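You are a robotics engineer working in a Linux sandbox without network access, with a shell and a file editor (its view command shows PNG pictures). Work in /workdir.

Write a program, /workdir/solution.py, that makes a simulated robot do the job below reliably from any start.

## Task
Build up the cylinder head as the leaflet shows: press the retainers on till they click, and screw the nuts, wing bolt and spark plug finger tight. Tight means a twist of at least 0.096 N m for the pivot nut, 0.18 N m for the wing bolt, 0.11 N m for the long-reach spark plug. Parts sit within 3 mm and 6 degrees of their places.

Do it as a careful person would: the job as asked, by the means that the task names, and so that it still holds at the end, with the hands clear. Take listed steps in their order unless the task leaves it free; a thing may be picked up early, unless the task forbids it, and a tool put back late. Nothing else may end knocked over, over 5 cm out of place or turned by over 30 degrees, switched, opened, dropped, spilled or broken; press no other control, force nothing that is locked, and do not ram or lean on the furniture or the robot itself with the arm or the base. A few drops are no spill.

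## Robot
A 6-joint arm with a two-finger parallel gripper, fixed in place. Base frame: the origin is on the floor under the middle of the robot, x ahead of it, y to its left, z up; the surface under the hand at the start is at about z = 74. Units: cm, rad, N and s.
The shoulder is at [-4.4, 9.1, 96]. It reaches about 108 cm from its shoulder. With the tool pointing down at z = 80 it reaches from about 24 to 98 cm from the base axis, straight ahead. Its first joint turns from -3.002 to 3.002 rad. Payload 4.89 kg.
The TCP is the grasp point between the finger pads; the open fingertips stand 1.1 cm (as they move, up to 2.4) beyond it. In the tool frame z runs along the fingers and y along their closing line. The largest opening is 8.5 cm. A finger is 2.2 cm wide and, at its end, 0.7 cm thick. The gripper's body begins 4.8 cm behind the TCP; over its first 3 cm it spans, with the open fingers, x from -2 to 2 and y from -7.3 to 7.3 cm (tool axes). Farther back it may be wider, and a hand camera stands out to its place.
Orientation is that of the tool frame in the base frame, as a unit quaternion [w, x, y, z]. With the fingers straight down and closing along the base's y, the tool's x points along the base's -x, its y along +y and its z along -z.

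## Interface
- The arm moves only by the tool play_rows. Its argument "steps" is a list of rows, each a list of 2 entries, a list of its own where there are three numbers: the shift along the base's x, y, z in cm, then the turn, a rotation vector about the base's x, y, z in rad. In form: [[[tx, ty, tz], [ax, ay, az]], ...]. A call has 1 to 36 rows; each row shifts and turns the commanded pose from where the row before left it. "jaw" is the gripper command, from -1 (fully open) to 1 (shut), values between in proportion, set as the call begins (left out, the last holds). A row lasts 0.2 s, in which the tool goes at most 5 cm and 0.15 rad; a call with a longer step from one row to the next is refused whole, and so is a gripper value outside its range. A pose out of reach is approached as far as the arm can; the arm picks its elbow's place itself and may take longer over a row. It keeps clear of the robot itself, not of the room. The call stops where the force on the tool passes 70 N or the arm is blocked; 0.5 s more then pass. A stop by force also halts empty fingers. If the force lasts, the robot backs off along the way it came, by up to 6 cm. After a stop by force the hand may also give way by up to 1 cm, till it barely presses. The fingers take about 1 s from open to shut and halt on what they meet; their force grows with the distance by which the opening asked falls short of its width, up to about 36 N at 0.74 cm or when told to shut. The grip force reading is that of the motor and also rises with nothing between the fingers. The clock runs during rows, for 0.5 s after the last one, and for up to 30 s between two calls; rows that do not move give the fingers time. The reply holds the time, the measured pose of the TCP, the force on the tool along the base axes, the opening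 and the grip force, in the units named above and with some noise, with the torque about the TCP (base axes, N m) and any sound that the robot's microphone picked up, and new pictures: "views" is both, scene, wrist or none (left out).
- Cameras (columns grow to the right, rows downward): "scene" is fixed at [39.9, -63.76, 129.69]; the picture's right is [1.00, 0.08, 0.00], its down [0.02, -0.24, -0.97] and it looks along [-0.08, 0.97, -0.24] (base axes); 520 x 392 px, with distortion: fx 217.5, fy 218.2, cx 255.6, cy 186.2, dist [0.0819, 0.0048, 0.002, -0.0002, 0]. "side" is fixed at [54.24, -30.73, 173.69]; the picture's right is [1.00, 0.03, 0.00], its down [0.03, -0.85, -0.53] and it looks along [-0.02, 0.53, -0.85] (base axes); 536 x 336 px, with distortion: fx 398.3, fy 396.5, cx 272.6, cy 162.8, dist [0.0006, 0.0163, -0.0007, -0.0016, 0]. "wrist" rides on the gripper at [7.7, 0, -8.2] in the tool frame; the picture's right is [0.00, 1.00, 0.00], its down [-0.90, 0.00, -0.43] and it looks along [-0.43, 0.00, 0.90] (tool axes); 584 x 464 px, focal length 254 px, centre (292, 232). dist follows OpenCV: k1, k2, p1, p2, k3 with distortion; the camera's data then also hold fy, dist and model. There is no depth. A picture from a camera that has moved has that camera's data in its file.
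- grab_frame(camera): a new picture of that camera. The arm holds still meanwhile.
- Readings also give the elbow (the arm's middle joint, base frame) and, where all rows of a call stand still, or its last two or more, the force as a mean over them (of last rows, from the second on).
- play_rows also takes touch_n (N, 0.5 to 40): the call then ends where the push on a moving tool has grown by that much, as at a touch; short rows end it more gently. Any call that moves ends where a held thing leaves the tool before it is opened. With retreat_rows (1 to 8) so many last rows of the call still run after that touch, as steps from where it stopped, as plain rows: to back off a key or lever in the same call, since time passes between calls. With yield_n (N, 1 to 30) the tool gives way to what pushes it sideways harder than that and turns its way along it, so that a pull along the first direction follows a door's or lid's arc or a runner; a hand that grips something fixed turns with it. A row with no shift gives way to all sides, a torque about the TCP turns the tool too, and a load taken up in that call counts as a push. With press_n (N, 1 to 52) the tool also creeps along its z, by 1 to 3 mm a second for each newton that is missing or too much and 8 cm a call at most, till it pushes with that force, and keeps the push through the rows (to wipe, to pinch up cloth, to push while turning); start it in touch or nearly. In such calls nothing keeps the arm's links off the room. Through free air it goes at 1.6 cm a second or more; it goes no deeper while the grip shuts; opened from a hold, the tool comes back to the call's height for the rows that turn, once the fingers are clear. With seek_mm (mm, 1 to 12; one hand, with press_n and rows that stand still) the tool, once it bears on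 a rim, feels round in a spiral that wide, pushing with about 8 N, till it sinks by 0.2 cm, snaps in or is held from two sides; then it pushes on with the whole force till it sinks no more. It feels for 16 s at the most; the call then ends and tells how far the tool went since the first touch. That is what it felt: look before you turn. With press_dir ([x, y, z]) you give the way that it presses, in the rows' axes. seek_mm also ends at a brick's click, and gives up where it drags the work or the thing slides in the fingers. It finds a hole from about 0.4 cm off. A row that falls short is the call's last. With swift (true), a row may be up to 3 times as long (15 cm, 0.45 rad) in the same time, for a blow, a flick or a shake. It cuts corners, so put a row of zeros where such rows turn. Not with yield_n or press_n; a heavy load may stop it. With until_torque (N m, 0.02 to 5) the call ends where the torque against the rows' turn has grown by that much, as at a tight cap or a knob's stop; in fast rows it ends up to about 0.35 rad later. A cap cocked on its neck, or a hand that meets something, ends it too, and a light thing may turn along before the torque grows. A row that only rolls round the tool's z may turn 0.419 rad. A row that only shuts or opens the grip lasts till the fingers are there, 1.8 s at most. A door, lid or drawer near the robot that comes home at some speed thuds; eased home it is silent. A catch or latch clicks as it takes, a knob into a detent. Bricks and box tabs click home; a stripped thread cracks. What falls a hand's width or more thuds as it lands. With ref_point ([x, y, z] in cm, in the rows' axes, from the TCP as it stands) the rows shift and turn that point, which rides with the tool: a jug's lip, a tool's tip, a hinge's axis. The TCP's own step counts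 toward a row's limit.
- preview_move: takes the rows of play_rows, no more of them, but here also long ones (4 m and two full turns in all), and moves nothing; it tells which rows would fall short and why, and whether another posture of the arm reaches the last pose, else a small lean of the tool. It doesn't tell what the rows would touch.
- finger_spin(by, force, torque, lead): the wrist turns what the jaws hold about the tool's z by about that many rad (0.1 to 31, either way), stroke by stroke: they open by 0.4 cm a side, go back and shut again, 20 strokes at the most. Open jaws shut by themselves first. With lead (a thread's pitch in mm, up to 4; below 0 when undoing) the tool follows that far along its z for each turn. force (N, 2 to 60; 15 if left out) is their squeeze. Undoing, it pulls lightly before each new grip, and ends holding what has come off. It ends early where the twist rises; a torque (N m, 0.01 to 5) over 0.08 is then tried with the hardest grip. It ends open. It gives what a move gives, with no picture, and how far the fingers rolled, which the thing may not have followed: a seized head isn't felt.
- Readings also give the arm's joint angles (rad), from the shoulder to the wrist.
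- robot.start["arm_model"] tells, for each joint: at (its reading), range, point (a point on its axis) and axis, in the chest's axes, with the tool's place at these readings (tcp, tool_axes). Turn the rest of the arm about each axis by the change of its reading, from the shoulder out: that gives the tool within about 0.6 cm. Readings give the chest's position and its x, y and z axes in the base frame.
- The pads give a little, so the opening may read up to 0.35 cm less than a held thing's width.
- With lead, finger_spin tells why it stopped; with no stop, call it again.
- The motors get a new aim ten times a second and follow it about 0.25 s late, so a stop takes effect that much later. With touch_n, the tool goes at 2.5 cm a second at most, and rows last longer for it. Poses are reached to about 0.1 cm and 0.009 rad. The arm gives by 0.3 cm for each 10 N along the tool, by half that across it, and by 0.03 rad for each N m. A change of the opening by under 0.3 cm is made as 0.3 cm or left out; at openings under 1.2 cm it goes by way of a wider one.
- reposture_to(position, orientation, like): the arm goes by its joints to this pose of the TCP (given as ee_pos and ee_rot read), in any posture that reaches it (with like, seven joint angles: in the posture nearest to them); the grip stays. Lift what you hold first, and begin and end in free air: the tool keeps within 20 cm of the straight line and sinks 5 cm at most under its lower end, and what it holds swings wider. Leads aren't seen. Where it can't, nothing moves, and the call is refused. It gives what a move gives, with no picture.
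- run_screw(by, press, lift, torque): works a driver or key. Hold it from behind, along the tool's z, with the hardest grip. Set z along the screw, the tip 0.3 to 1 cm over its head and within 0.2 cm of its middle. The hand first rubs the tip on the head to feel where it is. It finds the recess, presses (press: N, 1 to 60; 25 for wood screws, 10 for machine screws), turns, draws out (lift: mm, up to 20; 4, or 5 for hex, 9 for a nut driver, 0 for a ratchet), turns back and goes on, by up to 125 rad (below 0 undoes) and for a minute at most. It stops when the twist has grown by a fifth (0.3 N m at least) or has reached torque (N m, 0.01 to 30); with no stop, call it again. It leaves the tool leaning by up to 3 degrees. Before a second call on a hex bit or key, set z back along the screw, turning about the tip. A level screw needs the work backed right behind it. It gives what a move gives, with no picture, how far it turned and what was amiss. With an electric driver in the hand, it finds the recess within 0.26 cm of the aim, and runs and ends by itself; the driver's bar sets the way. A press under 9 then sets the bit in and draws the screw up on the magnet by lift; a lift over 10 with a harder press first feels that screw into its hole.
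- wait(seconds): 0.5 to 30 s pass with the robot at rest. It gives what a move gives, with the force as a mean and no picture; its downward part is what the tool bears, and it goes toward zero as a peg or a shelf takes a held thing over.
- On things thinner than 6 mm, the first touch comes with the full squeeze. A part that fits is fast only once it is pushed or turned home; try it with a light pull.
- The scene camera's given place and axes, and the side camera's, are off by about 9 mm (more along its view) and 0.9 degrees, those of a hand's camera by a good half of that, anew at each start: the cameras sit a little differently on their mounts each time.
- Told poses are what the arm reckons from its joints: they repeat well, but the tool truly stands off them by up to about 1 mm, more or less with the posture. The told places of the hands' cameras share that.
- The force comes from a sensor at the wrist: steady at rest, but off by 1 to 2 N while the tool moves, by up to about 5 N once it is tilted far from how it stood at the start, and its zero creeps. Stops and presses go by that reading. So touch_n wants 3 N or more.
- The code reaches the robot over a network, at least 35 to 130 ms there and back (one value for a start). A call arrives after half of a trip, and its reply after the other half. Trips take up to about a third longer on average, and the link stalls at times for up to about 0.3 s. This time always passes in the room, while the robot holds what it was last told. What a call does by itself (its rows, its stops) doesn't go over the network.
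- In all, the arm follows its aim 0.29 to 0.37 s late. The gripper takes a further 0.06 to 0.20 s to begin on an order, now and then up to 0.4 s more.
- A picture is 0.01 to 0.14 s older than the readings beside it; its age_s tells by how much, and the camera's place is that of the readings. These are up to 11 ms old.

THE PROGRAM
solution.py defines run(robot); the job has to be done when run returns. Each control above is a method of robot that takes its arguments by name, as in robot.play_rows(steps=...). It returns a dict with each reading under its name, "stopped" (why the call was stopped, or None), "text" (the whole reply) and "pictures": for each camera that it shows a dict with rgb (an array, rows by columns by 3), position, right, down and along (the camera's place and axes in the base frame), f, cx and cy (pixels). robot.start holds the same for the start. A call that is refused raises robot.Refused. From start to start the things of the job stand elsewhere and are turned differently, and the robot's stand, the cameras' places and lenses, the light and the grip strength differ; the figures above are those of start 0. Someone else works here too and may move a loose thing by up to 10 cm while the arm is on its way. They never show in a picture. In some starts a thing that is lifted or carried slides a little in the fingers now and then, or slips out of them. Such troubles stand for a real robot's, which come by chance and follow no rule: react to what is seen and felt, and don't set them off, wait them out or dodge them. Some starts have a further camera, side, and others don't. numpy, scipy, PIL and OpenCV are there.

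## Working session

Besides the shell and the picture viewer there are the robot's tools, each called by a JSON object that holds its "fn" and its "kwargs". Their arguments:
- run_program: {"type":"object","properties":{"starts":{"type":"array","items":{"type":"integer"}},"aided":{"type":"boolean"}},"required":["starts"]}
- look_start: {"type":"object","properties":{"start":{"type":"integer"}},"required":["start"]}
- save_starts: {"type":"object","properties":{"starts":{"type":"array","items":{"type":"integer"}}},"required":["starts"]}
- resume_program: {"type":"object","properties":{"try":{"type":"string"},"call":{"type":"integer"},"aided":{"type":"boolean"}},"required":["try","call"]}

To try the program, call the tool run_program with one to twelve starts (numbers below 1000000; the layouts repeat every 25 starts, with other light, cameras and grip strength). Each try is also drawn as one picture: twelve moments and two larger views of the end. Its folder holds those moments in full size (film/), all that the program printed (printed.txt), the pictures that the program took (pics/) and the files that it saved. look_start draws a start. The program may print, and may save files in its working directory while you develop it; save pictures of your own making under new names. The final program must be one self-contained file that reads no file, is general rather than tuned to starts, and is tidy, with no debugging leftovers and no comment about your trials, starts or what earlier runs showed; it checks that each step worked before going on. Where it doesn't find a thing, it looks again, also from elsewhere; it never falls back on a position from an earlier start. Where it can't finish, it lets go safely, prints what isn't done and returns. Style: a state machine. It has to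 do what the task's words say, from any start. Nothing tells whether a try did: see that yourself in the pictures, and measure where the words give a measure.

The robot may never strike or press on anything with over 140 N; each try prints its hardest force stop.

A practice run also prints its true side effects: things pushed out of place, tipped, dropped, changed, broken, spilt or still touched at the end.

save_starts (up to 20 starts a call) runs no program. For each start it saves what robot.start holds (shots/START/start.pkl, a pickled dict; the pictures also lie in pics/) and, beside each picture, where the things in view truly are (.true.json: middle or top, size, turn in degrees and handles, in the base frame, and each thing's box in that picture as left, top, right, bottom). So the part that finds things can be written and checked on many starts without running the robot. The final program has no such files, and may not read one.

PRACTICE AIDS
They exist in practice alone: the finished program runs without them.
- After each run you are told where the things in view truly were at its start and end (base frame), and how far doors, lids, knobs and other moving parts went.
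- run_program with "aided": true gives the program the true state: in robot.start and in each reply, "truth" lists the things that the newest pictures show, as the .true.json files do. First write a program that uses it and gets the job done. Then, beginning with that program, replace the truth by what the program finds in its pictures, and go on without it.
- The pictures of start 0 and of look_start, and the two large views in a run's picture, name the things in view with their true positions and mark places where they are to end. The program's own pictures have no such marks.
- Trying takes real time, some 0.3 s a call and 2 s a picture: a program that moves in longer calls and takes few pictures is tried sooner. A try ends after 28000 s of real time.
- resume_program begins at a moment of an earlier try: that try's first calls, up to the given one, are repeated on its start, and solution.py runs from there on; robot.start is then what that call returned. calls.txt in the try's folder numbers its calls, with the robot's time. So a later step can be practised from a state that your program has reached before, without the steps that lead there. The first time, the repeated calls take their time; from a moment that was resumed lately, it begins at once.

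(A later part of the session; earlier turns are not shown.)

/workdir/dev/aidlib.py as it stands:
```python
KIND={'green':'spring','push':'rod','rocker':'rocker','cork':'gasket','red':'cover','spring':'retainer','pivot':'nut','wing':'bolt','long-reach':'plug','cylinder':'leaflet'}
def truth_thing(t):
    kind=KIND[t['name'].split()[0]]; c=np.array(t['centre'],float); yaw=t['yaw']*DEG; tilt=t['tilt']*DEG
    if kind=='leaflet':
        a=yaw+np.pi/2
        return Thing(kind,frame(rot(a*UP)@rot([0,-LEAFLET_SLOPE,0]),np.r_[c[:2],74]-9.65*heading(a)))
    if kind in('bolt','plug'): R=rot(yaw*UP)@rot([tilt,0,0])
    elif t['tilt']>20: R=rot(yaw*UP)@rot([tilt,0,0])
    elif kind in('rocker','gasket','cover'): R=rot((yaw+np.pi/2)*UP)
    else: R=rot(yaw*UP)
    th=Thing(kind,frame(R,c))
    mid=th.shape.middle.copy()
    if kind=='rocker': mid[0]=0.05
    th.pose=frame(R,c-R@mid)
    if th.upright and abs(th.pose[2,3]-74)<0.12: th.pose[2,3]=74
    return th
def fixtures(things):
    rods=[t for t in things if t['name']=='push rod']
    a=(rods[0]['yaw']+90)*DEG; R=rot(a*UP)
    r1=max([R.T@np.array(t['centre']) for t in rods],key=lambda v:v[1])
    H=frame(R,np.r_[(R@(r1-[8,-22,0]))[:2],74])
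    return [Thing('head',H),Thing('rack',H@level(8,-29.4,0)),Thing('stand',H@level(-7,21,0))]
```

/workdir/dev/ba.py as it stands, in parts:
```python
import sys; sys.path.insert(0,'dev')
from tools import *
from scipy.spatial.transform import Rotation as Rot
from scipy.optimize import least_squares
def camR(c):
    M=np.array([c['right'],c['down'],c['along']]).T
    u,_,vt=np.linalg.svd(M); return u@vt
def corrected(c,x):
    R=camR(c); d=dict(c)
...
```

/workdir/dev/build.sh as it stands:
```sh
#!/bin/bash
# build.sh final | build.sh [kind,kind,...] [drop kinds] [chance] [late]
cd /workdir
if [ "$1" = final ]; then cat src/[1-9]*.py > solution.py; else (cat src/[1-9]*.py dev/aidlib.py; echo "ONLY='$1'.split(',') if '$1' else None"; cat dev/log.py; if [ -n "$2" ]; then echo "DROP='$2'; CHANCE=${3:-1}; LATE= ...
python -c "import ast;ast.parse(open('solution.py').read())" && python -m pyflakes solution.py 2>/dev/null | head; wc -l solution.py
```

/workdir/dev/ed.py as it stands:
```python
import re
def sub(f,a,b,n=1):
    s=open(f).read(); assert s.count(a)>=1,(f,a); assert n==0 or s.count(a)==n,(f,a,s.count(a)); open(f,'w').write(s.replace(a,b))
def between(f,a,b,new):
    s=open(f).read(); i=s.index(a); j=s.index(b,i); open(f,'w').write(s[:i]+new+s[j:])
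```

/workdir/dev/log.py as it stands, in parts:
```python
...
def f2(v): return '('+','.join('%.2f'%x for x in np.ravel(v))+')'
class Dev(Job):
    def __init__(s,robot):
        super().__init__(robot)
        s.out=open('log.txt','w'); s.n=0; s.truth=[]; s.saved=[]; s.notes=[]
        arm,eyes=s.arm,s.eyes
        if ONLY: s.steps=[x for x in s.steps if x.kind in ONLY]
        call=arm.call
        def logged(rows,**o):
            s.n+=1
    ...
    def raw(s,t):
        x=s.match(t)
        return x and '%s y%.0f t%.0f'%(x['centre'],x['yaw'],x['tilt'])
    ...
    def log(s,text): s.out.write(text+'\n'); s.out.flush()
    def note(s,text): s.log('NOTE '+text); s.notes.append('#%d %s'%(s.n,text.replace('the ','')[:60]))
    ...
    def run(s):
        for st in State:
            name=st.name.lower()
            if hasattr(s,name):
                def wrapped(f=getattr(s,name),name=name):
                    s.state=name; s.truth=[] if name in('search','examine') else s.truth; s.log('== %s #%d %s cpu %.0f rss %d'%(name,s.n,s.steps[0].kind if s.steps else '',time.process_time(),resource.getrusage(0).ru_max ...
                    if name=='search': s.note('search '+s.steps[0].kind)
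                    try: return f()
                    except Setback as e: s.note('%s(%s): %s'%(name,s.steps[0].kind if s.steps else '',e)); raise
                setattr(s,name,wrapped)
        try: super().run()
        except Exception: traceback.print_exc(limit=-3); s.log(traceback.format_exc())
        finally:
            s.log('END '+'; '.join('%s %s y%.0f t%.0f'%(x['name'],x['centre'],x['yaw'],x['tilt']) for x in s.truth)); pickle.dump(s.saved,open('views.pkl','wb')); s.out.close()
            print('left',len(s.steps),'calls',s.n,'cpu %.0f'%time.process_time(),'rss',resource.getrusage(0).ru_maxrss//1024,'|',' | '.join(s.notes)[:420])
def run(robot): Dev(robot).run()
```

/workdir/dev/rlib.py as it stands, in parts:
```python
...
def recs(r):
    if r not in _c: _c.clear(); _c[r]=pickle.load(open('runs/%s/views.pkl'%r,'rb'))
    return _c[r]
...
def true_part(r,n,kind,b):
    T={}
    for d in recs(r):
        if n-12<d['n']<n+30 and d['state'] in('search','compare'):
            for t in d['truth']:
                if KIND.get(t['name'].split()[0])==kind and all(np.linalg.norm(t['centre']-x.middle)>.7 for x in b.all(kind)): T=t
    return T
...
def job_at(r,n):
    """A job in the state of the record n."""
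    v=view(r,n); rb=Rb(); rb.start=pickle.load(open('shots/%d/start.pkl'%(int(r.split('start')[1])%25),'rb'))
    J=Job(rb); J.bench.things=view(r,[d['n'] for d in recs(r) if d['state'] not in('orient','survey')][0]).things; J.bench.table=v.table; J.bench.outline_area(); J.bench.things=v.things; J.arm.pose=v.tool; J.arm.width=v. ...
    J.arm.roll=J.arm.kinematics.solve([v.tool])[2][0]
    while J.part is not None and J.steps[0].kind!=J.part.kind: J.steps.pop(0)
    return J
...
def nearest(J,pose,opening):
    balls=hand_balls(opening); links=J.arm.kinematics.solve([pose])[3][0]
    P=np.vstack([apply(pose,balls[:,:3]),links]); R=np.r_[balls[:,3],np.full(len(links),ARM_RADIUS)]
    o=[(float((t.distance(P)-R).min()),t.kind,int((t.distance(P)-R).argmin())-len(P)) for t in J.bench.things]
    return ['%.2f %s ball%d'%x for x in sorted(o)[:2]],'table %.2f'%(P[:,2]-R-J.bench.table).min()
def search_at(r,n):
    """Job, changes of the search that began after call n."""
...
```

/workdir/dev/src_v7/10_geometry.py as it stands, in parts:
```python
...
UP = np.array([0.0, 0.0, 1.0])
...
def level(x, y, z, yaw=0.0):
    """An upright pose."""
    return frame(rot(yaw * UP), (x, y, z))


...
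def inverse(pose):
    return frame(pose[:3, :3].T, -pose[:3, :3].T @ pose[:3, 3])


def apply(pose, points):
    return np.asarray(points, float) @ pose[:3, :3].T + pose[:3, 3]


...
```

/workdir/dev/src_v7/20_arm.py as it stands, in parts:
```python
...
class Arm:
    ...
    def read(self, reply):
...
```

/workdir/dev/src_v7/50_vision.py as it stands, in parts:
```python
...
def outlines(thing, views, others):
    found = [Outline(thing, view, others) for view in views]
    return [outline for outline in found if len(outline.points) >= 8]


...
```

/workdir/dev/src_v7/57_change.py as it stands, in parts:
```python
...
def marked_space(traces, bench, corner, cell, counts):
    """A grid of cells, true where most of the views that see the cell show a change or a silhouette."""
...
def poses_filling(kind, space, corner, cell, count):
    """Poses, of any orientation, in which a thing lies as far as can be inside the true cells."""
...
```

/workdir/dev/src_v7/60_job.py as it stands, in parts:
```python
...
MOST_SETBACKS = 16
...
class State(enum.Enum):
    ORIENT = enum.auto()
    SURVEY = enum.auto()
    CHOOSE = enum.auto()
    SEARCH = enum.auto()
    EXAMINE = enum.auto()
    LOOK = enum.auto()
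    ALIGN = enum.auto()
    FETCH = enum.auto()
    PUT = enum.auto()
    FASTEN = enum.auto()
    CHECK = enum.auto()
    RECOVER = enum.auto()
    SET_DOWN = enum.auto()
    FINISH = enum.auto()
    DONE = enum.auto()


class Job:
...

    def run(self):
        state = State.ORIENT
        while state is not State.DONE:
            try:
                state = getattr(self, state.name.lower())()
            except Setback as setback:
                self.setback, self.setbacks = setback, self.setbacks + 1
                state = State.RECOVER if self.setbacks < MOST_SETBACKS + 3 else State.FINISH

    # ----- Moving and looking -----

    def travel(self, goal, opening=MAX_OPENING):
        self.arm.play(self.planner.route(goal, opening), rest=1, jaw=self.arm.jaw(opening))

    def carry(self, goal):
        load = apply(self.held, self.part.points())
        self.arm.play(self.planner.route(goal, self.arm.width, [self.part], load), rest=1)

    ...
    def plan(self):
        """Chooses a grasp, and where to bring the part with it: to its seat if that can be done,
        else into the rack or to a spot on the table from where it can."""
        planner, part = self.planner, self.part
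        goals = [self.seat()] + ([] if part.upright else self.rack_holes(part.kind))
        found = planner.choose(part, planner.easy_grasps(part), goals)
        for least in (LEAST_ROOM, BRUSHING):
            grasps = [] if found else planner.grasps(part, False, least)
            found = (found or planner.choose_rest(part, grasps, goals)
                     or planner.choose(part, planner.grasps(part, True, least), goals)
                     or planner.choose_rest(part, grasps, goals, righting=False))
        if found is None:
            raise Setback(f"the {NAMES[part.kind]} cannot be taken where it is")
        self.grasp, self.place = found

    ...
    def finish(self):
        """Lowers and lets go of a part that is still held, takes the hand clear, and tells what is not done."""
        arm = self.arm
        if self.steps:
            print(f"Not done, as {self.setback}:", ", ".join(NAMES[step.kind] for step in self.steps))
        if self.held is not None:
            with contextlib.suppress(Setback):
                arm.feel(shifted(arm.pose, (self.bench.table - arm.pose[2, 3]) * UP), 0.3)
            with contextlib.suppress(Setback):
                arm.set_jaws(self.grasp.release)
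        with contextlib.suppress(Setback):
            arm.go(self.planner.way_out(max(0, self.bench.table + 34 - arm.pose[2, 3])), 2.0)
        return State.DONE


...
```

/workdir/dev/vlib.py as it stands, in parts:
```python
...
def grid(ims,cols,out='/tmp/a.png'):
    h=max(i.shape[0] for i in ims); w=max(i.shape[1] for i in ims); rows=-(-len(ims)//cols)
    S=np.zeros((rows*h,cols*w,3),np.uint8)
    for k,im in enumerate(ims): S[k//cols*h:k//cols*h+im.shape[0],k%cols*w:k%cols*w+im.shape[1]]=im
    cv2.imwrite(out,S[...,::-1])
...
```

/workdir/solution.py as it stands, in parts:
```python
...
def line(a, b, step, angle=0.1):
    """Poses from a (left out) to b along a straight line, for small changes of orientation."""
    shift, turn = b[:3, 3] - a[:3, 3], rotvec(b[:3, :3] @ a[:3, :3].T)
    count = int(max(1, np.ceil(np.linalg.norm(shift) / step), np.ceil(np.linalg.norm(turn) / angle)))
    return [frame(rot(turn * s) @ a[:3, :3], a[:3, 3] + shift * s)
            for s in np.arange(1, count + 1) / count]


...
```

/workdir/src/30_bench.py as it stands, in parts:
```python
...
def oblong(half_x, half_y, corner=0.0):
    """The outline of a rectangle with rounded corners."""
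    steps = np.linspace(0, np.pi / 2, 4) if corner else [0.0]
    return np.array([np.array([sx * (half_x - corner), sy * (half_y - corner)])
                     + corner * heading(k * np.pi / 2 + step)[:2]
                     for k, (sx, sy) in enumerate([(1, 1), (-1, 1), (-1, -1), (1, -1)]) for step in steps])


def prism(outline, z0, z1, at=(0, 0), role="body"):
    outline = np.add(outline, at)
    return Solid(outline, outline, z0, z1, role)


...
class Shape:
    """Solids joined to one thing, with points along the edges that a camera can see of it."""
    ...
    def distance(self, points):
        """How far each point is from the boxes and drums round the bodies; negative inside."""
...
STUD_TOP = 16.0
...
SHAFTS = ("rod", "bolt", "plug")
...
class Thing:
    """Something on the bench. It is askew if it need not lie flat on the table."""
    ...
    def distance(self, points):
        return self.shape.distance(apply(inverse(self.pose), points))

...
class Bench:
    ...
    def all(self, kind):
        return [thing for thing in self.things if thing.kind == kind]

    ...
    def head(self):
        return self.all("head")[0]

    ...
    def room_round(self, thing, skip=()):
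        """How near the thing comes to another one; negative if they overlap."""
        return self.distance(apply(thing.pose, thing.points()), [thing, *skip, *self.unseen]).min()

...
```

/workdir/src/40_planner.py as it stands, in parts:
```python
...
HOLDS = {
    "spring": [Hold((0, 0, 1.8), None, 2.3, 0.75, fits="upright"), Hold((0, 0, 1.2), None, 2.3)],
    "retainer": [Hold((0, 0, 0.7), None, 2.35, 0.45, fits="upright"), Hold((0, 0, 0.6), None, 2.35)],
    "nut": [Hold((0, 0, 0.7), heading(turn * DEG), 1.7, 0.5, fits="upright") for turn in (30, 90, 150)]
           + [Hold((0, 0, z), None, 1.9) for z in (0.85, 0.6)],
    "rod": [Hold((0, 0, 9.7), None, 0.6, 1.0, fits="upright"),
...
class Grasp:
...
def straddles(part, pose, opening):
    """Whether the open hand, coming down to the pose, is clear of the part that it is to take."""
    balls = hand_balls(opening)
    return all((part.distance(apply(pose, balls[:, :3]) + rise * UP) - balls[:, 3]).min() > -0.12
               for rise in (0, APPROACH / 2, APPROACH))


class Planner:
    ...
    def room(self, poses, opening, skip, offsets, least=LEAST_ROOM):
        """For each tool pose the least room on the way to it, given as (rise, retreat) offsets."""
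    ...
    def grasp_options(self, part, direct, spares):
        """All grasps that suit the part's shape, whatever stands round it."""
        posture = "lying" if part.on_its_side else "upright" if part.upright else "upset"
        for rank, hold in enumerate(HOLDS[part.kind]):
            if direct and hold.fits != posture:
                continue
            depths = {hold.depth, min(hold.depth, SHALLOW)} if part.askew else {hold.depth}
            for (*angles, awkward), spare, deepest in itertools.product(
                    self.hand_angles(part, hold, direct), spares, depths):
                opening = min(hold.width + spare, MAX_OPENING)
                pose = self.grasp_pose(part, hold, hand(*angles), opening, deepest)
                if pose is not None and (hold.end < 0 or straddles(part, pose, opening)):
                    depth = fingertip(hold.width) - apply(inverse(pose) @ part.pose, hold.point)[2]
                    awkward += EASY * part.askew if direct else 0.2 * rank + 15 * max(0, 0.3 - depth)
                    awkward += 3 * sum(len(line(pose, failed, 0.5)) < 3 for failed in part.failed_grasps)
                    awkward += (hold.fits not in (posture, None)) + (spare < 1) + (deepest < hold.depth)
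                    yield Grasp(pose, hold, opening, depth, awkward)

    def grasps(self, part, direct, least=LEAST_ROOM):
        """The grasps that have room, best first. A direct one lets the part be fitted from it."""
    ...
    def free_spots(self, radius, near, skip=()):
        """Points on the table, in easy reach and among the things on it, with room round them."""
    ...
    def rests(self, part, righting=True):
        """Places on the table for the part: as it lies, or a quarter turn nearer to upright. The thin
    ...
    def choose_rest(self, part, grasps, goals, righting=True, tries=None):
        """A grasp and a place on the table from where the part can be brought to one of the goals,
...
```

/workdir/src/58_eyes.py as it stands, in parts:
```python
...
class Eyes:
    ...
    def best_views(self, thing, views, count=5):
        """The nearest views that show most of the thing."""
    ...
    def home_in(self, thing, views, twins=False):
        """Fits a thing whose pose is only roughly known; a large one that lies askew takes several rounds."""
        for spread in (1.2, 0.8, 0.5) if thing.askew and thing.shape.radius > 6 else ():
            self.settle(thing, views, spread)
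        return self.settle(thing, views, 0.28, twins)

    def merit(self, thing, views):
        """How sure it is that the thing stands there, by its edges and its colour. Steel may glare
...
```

```bash
cd /workdir; cat > /tmp/t.py <<'E'
exec(open('dev/rlib.py').read())
J,ch=search_at('054_start1169',95); b=J.bench; E=J.eyes; print(len(ch),[t.kind for t in b.things])
T=true_part('054_start1169',95,'gasket',b); print(T)
cell,counts=.35,(150,150,80); centre=b.head.middle
corner=np.r_[centre[:2]-cell*counts[0]/2,b.table+.15]
b.unseen=[Thing("unseen", b.head.pose, Shape([prism(oblong(6, 6.5), 0, STUD_TOP + 1.3 * 8)]))]
sp=marked_space(ch,b,corner,cell,counts); print(sp.sum())
for pose in poses_filling('gasket',sp,corner,cell,24)[:24]:
    t=Thing('gasket',pose,askew=True); m0=t.middle; close=E.best_views(t,[c.view for c in ch]); l=E.home_in(t,close)
    print(m0-T['centre'],t.middle-T['centre'],'tilt %.0f like %.2f merit %.2f room %.2f'%(np.degrees(np.arccos(abs(t.pose[2,2]))),l,E.merit(t,close),b.room_round(t,b.unseen)),['%.2f'%o.share for o in outlines(t,close,b.things)])
ims=[]
for c in ch:
    if c.mask.mean()>.015:
        im=c.raw.rgb.copy(); im[c.mask==0]//=2; ims.append(im)
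grid(ims[:6],3)
E
python /tmp/t.py
```

```text
14 ['leaflet', 'cover', 'head', 'rack', 'stand', 'rod', 'rod', 'spring', 'spring', 'rocker', 'nut', 'nut', 'bolt', 'plug', 'retainer', 'rocker', 'retainer']
{'name': 'cork cover gasket', 'centre': [61.8, 42.2, 83.9], 'size': [11.5, 10.7, 0.3], 'yaw': 145.0, 'tilt': 38, 'foot_top_z': [79.1, 88.8]}
3746
[-0.07  0.12  0.11] [-0.04 -0.01  0.01] tilt 38 like 0.66 merit 0.65 room -1.41 ['0.72', '0.65', '0.55', '0.31', '0.12']
[-0.1   0.08  0.01] [-0.04 -0.01  0.01] tilt 38 like 0.65 merit 0.64 room -1.42 ['0.72', '0.65', '0.55', '0.31', '0.12']
[-0.18  0.18 -0.02] [-0.01 -0.13 -0.06] tilt 37 like 0.65 merit 0.63 room -1.35 ['0.71', '0.69', '0.59', '0.30', '0.12']
[-0.   -0.03  0.15] [-0.01 -0.13 -0.06] tilt 37 like 0.65 merit 0.62 room -1.35 ['0.71', '0.69', '0.59', '0.30', '0.12']
[-0.05  0.1   0.06] [-0.01 -0.13 -0.06] tilt 37 like 0.65 merit 0.63 room -1.35 ['0.71', '0.69', '0.59', '0.30', '0.12']
[-0.03 -0.13  0.22] [-0.04 -0.01  0.01] tilt 38 like 0.65 merit 0.64 room -1.41 ['0.72', '0.65', '0.55', '0.31', '0.12']
[-0.18 -0.09  0.1 ] [-0.01 -0.12 -0.05] tilt 37 like 0.65 merit 0.63 room -1.36 ['0.72', '0.68', '0.59', '0.30', '0.12']
[-0.07  0.12  0.03] [-0.04 -0.01  0.01] tilt 38 like 0.65 merit 0.64 room -1.41 ['0.72', '0.65', '0.55', '0.31', '0.12']
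[-0.29  0.23  0.03] [-0.04 -0.04 -0.  ] tilt 38 like 0.65 merit 0.65 room -1.43 ['0.72', '0.64', '0.57', '0.30', '0.12']
[-0.07  0.11 -0.07] [-0.01 -0.13 -0.06] tilt 37 like 0.65 merit 0.62 room -1.35 ['0.71', '0.69', '0.59', '0.30', '0.12']
[-0.03  0.04  0.11] [-0.02 -0.11 -0.05] tilt 37 like 0.65 merit 0.63 room -1.36 ['0.72', '0.67', '0.59', '0.31', '0.12']
[-0.18  0.06  0.15] [-0.01 -0.12 -0.05] tilt 37 like 0.65 merit 0.63 room -1.35 ['0.72', '0.68', '0.59', '0.30', '0.12']
[ 0.17  0.11 -0.09] [-0.03 -0.08 -0.03] tilt 38 like 0.65 merit 0.64 room -1.39 ['0.72', '0.66', '0.57', '0.30', '0.12']
[ 0.17  0.   -0.27] [-0.04 -0.01  0.02] tilt 38 like 0.65 merit 0.64 room -1.41 ['0.72', '0.65', '0.55', '0.31', '0.12']
[ 0.09 -0.11  0.13] [-0.01 -0.13 -0.06] tilt 37 like 0.65 merit 0.63 room -1.36 ['0.71', '0.69', '0.59', '0.30', '0.12']
[-0.18  0.08  0.02] [-0.04 -0.01  0.01] tilt 38 like 0.65 merit 0.64 room -1.41 ['0.72', '0.65', '0.55', '0.31', '0.12']
[-0.07 -0.08  0.11] [-0.01 -0.13 -0.06] tilt 37 like 0.65 merit 0.62 room -1.35 ['0.71', '0.69', '0.59', '0.30', '0.12']
[ 0.37 -0.05 -0.23] [-0.04 -0.01  0.01] tilt 38 like 0.65 merit 0.64 room -1.41 ['0.72', '0.65', '0.55', '0.31', '0.12']
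[-0.06 -0.17  0.15] [-0.01 -0.13 -0.06] tilt 37 like 0.65 merit 0.63 room -1.35 ['0.71', '0.69', '0.59', '0.30', '0.12']
[ 0.19  0.02 -0.26] [-0.01 -0.12 -0.05] tilt 37 like 0.65 merit 0.63 room -1.36 ['0.72', '0.68', '0.59', '0.30', '0.12']
[-0.18  0.05  0.02] [-0.04 -0.02  0.01] tilt 38 like 0.65 merit 0.65 room -1.41 ['0.72', '0.65', '0.55', '0.31', '0.12']
[-31.62   7.24  -3.65] [-31.6    6.93  -3.88] tilt 53 like 0.01 merit 0.00 room 1.35 ['0.55']
[ 0.03 -0.32  0.18] [-0.9   0.49  1.09] tilt 32 like 0.46 merit 0.41 room -0.14 ['0.96', '0.92', '0.60', '0.31']
[ 0.15  0.   -0.25] [-0.01 -0.03 -0.02] tilt 38 like 0.69 merit 0.67 room -1.43 ['1.00', '0.56', '0.28', '0.35']
```

View /tmp/a.png

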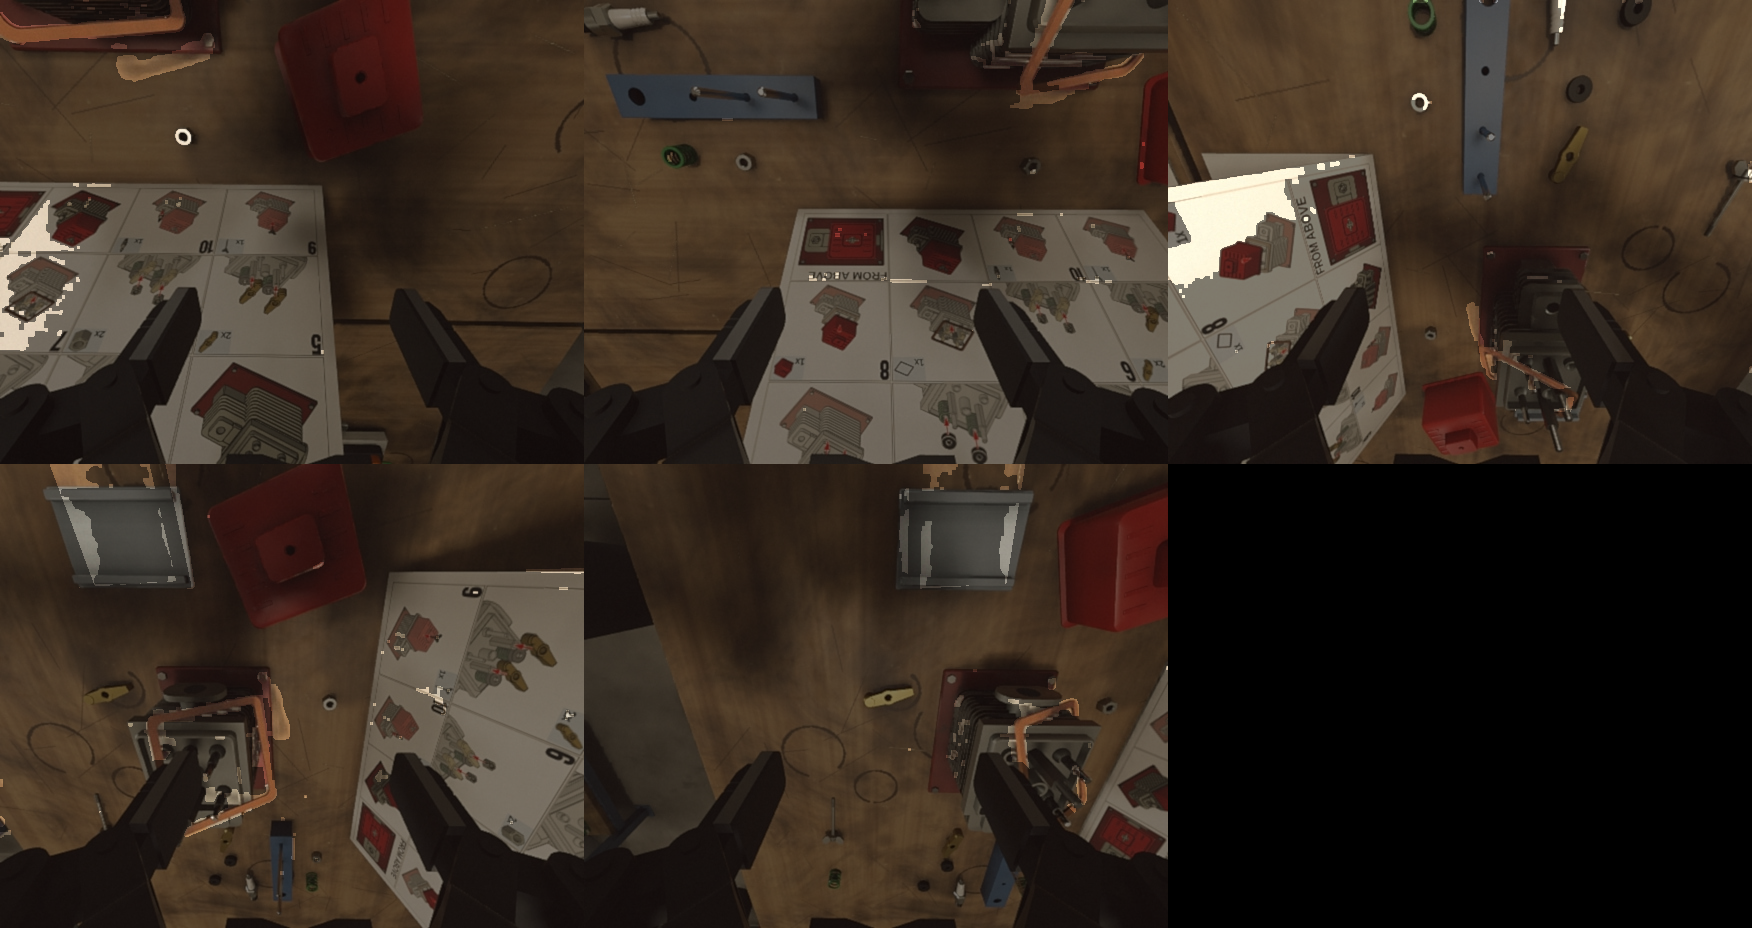

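```bash
cd /workdir; cat > /tmp/t.py <<'E'
exec(open('dev/rlib.py').read())
J=job_at('054_start1154',146); p=J.part; p.askew=True; P=J.planner
G=P.grasps(p,False); R=list(P.rests(p)); print(len(G),len(R))
for g in G[:48:4]:
    held=inverse(g.pose)@p.pose; o=[]
    for pl in R:
        o.append(P.room([pl.pose@inverse(held)],g.release,[p],[(0,0),(0,1.7),(0,3.5),(3.6,0)],-99)[0])
    t=R[int(np.argmax(o))].pose@inverse(held)
    print(HOLDS['gasket'].index(g.hold),'tilt %.0f -> %.0f'%(np.degrees(np.arccos(-g.pose[2,2])),np.degrees(np.arccos(-t[2,2]))),'%.2f'%max(o),(np.array(o)>-90).sum(),nearest(J,t,g.release))
print([ (pl.pose[:3,3]) for pl in R[::12]])
E
python /tmp/t.py
```

```text
48 0Traceback (most recent call last):
  File "/tmp/t.py", line 8, in <module>
    t=R[int(np.argmax(o))].pose@inverse(held)
            ~~~~~~~~~^^^
    return _wrapfunc(a, 'argmax', axis=axis, out=out, **kwds)
    return _wrapit(obj, method, *args, **kwds)
    result = getattr(arr, method)(*args, **kwds)
ValueError: attempt to get argmax of an empty sequence
```

```bash
cd /workdir; cat > /tmp/t.py <<'E'
exec(open('dev/rlib.py').read())
import matplotlib
E
cat > /tmp/t.py <<'E'
exec(open('dev/rlib.py').read())
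J=job_at('054_start1154',146); p=J.part; p.askew=True; P=J.planner; b=J.bench; H=inverse(b.head.pose)
print([(t.kind,np.round(apply(H,t.middle)[:2])) for t in b.things]); print(apply(H,np.c_[b.area[:,0],np.zeros(len(b.area))])[:,:2])
for rad in (6,5,4,3): print(rad,[apply(H,s)[:2] for s in P.free_spots(rad,p.middle,[p])])
import glob
for L in range(25):
    pass
E
python /tmp/t.py
```

```text
[('leaflet', array([39., -2.])), ('cover', array([ 8., 19.])), ('head', array([ 0., -2.])), ('rack', array([  8., -29.])), ('stand', array([-7., 21.])), ('rod', array([  8., -22.])), ('rod', array([  8., -26.])), ('spring', array([15.,  5.])), ('rocker', array([-15., -12.])), ('nut', array([ 20., -32.])), ('rocker', array([ -2., -38.])), ('nut', array([ -6., -44.])), ('bolt', array([ -1., -18.])), ('spring', array([  9., -15.])), ('plug', array([  4., -29.])), ('retainer', array([ -2., -30.])), ('retainer', array([-11., -24.])), ('gasket', array([ 3., -1.]))]
[[ 20.15 -32.01]
 [ 20.2   -1.98]
 [  8.26  19.21]
 [ -7.01  21.03]
 [-15.07 -12.51]
 [ -6.24 -44.17]]
6 []
5 []
4 [array([-12.,  -6.]), array([12., -6.])]
3 [array([-12.,  -6.]), array([12., -6.]), array([ 0., 12.]), array([-8., 12.]), array([-10., -18.])]
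```

```bash
cd /workdir; cat > /tmp/e.py <<'E'
exec(open('dev/ed.py').read())
between('src/30_bench.py','''        """Whether the thing can be where it seems to be.''','''    def distance(self, points, skip=(), limit''','''        """Whether the thing can be where it seems to be. A shaft may stand in a hole, the gasket may
        lie round things or hang between the head's fins, and other parts may sit round the head's
        studs or in the gasket's stand."""
        if thing.kind in SHAFTS and thing.upright:
            return True
        hollow = self.all("stand") + self.unseen
        apart = self.distance(thing.middle + [0 * UP, 0.4 * UP], [thing, *self.all("head"), *hollow]).min()
        room = self.room_round(thing, hollow)
        return ((room > -2.2 if thing.kind == "gasket" else apart > 0.15 and room > -0.6)
                and thing.bottom > self.table - 0.4
                and all(np.linalg.norm(thing.middle - point) > 1.5 for point in self.mirages))

''')
E
python /tmp/e.py; cat > /tmp/t.py <<'E'
exec(open('dev/rlib.py').read())
seen=set()
for f in sorted(glob.glob('runs/04[68]*/views.pkl')+glob.glob('runs/05[03]*/views.pkl')):
    r=f.split('/')[1]; L=int(r.split('start')[1])%25
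    if L in seen: continue
    o=[]
    for kind in ('gasket','cover'):
        c=[d['n'] for d in recs(r) if d['state']=='look' and any(t[3] and t[0]==kind for t in d['things'])]
        if not c: break
        J=job_at(r,c[0]); p=J.part; p.pose=J.bench.head.pose@level(0,0,11); R=list(J.planner.rests(p)); o.append((len(R),len({tuple(np.round(apply(x.pose,p.shape.middle)[:2])) for x in R})))
    else: seen.add(L); print(L,o,end='; ')
E
python /tmp/t.py
```

```text
0 [(60, 5), (60, 5)]; 1 [(60, 5), (60, 5)]; 3 [(60, 5), (60, 5)]; 4 [(40, 5), (46, 4)]; 6 [(46, 5), (50, 5)]; 8 [(60, 5), (60, 5)]; 10 [(50, 5), (52, 5)]; 11 [(60, 5), (60, 5)]; 14 [(60, 5), (60, 5)]; 15 [(60, 5), (60, 5)]; 16 [(60, 5), (60, 5)]; 17 [(60, 5), (60, 5)]; 18 [(60, 5), (60, 5)]; 20 [(34, 5), (36, 5)]; 21 [(56, 5), (56, 5)]; 22 [(56, 5), (60, 5)]; 23 [(60, 5), (60, 5)]; 24 [(60, 5), (60, 5)]; 5 [(32, 3), (44, 4)]; 9 [(16, 2), (24, 2)]; 7 [(36, 4), (46, 5)]; 19 [(52, 5), (60, 5)]; 2 [(60, 5), (60, 5)]; 
```

```bash
cd /workdir; cat > /tmp/e.py <<'E'
exec(open('dev/ed.py').read())
sub('src/40_planner.py','''                if pose is not None and (hold.end < 0 or straddles(part, pose, opening)):
''','''                if pose is None or hold.end >= 0 and not straddles(part, pose, opening):
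                    continue
                failures = sum(len(line(pose, failed, 0.5)) < 3 for failed in part.failed_grasps)
                if failures < 2:
''')
sub('src/40_planner.py','''                    awkward += 3 * sum(len(line(pose, failed, 0.5)) < 3 for failed in part.failed_grasps)
''','')
sub('src/40_planner.py','''Grasp(pose, hold, opening, depth, awkward)''','''Grasp(pose, hold, opening, depth, awkward + 3 * failures)''')
sub('src/40_planner.py','''"""All grasps that suit the part's shape, whatever stands round it."""''','''"""All grasps that suit the part's shape, whatever stands round it, but for those that failed twice."""''')
sub('src/60_job.py','''            found = (found or planner.choose_rest(part, grasps, goals)
''','''            found = (found or planner.choose_rest(part, grasps[:4], goals) or planner.choose_rest(part, grasps, goals)
''')
between('src/60_job.py','''    def run(self):
        state = State.ORIENT''','''    # ----- Moving and looking''','''    def run(self):
        """Goes from state to state. A fit or a plan that breaks down on odd data counts as a setback, too."""
        state = State.ORIENT
        while state is not State.FINISH:
            try:
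                state = getattr(self, state.name.lower())()
            except (Setback, ValueError, LookupError) as setback:
                self.setback, self.setbacks = setback, self.setbacks + 1
                state = State.RECOVER if self.setbacks < MOST_SETBACKS + 3 else State.FINISH
        self.finish()

''')
sub('src/60_job.py','''    DONE = enum.auto()
''','')
sub('src/60_job.py','''        return State.DONE
''','')
sub('dev/log.py','''except Setback as e: s.note('%s(%s): %s'%(name,s.steps[0].kind if s.steps else '',e)); raise
''','''except Setback as e: s.note('%s(%s): %s'%(name,s.steps[0].kind if s.steps else '',e)); raise
                    except Exception: traceback.print_exc(limit=-2); s.log(traceback.format_exc()); raise
''')
sub('dev/log.py','''class Dev(Job):''','''import sys
COV=set()
def _line(code,n):
    if code.co_filename.endswith('solution.py'): COV.add(n)
    return sys.monitoring.DISABLE
try: sys.monitoring.use_tool_id(1,'cov'); sys.monitoring.register_callback(1,sys.monitoring.events.LINE,_line); sys.monitoring.set_events(1,sys.monitoring.events.LINE)
except Exception as e: print(e)
class Dev(Job):''')
sub('dev/log.py','''s.out.close()
''','''s.out.close(); pickle.dump(COV,open('cov.pkl','wb'))
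''')
E
python /tmp/e.py; sed -n 296,316p src/40_planner.py; dev/build.sh spring,retainer,rod,rocker,nut,gasket,cover,bolt,plug gasket 1 0.94 3
```

```text
    def grasp_options(self, part, direct, spares):
        """All grasps that suit the part's shape, whatever stands round it, but for those that failed twice."""
        posture = "lying" if part.on_its_side else "upright" if part.upright else "upset"
        for rank, hold in enumerate(HOLDS[part.kind]):
            if direct and hold.fits != posture:
                continue
            depths = {hold.depth, min(hold.depth, SHALLOW)} if part.askew else {hold.depth}
            for (*angles, awkward), spare, deepest in itertools.product(
                    self.hand_angles(part, hold, direct), spares, depths):
                opening = min(hold.width + spare, MAX_OPENING)
                pose = self.grasp_pose(part, hold, hand(*angles), opening, deepest)
                if pose is None or hold.end >= 0 and not straddles(part, pose, opening):
                    continue
                failures = sum(len(line(pose, failed, 0.5)) < 3 for failed in part.failed_grasps)
                if failures < 2:
                    depth = fingertip(hold.width) - apply(inverse(pose) @ part.pose, hold.point)[2]
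                    awkward += EASY * part.askew if direct else 0.2 * rank + 15 * max(0, 0.3 - depth)
                    awkward += (hold.fits not in (posture, None)) + (spare < 1) + (deepest < hold.depth)
                    yield Grasp(pose, hold, opening, depth, awkward + 3 * failures)

2563 solution.py
```

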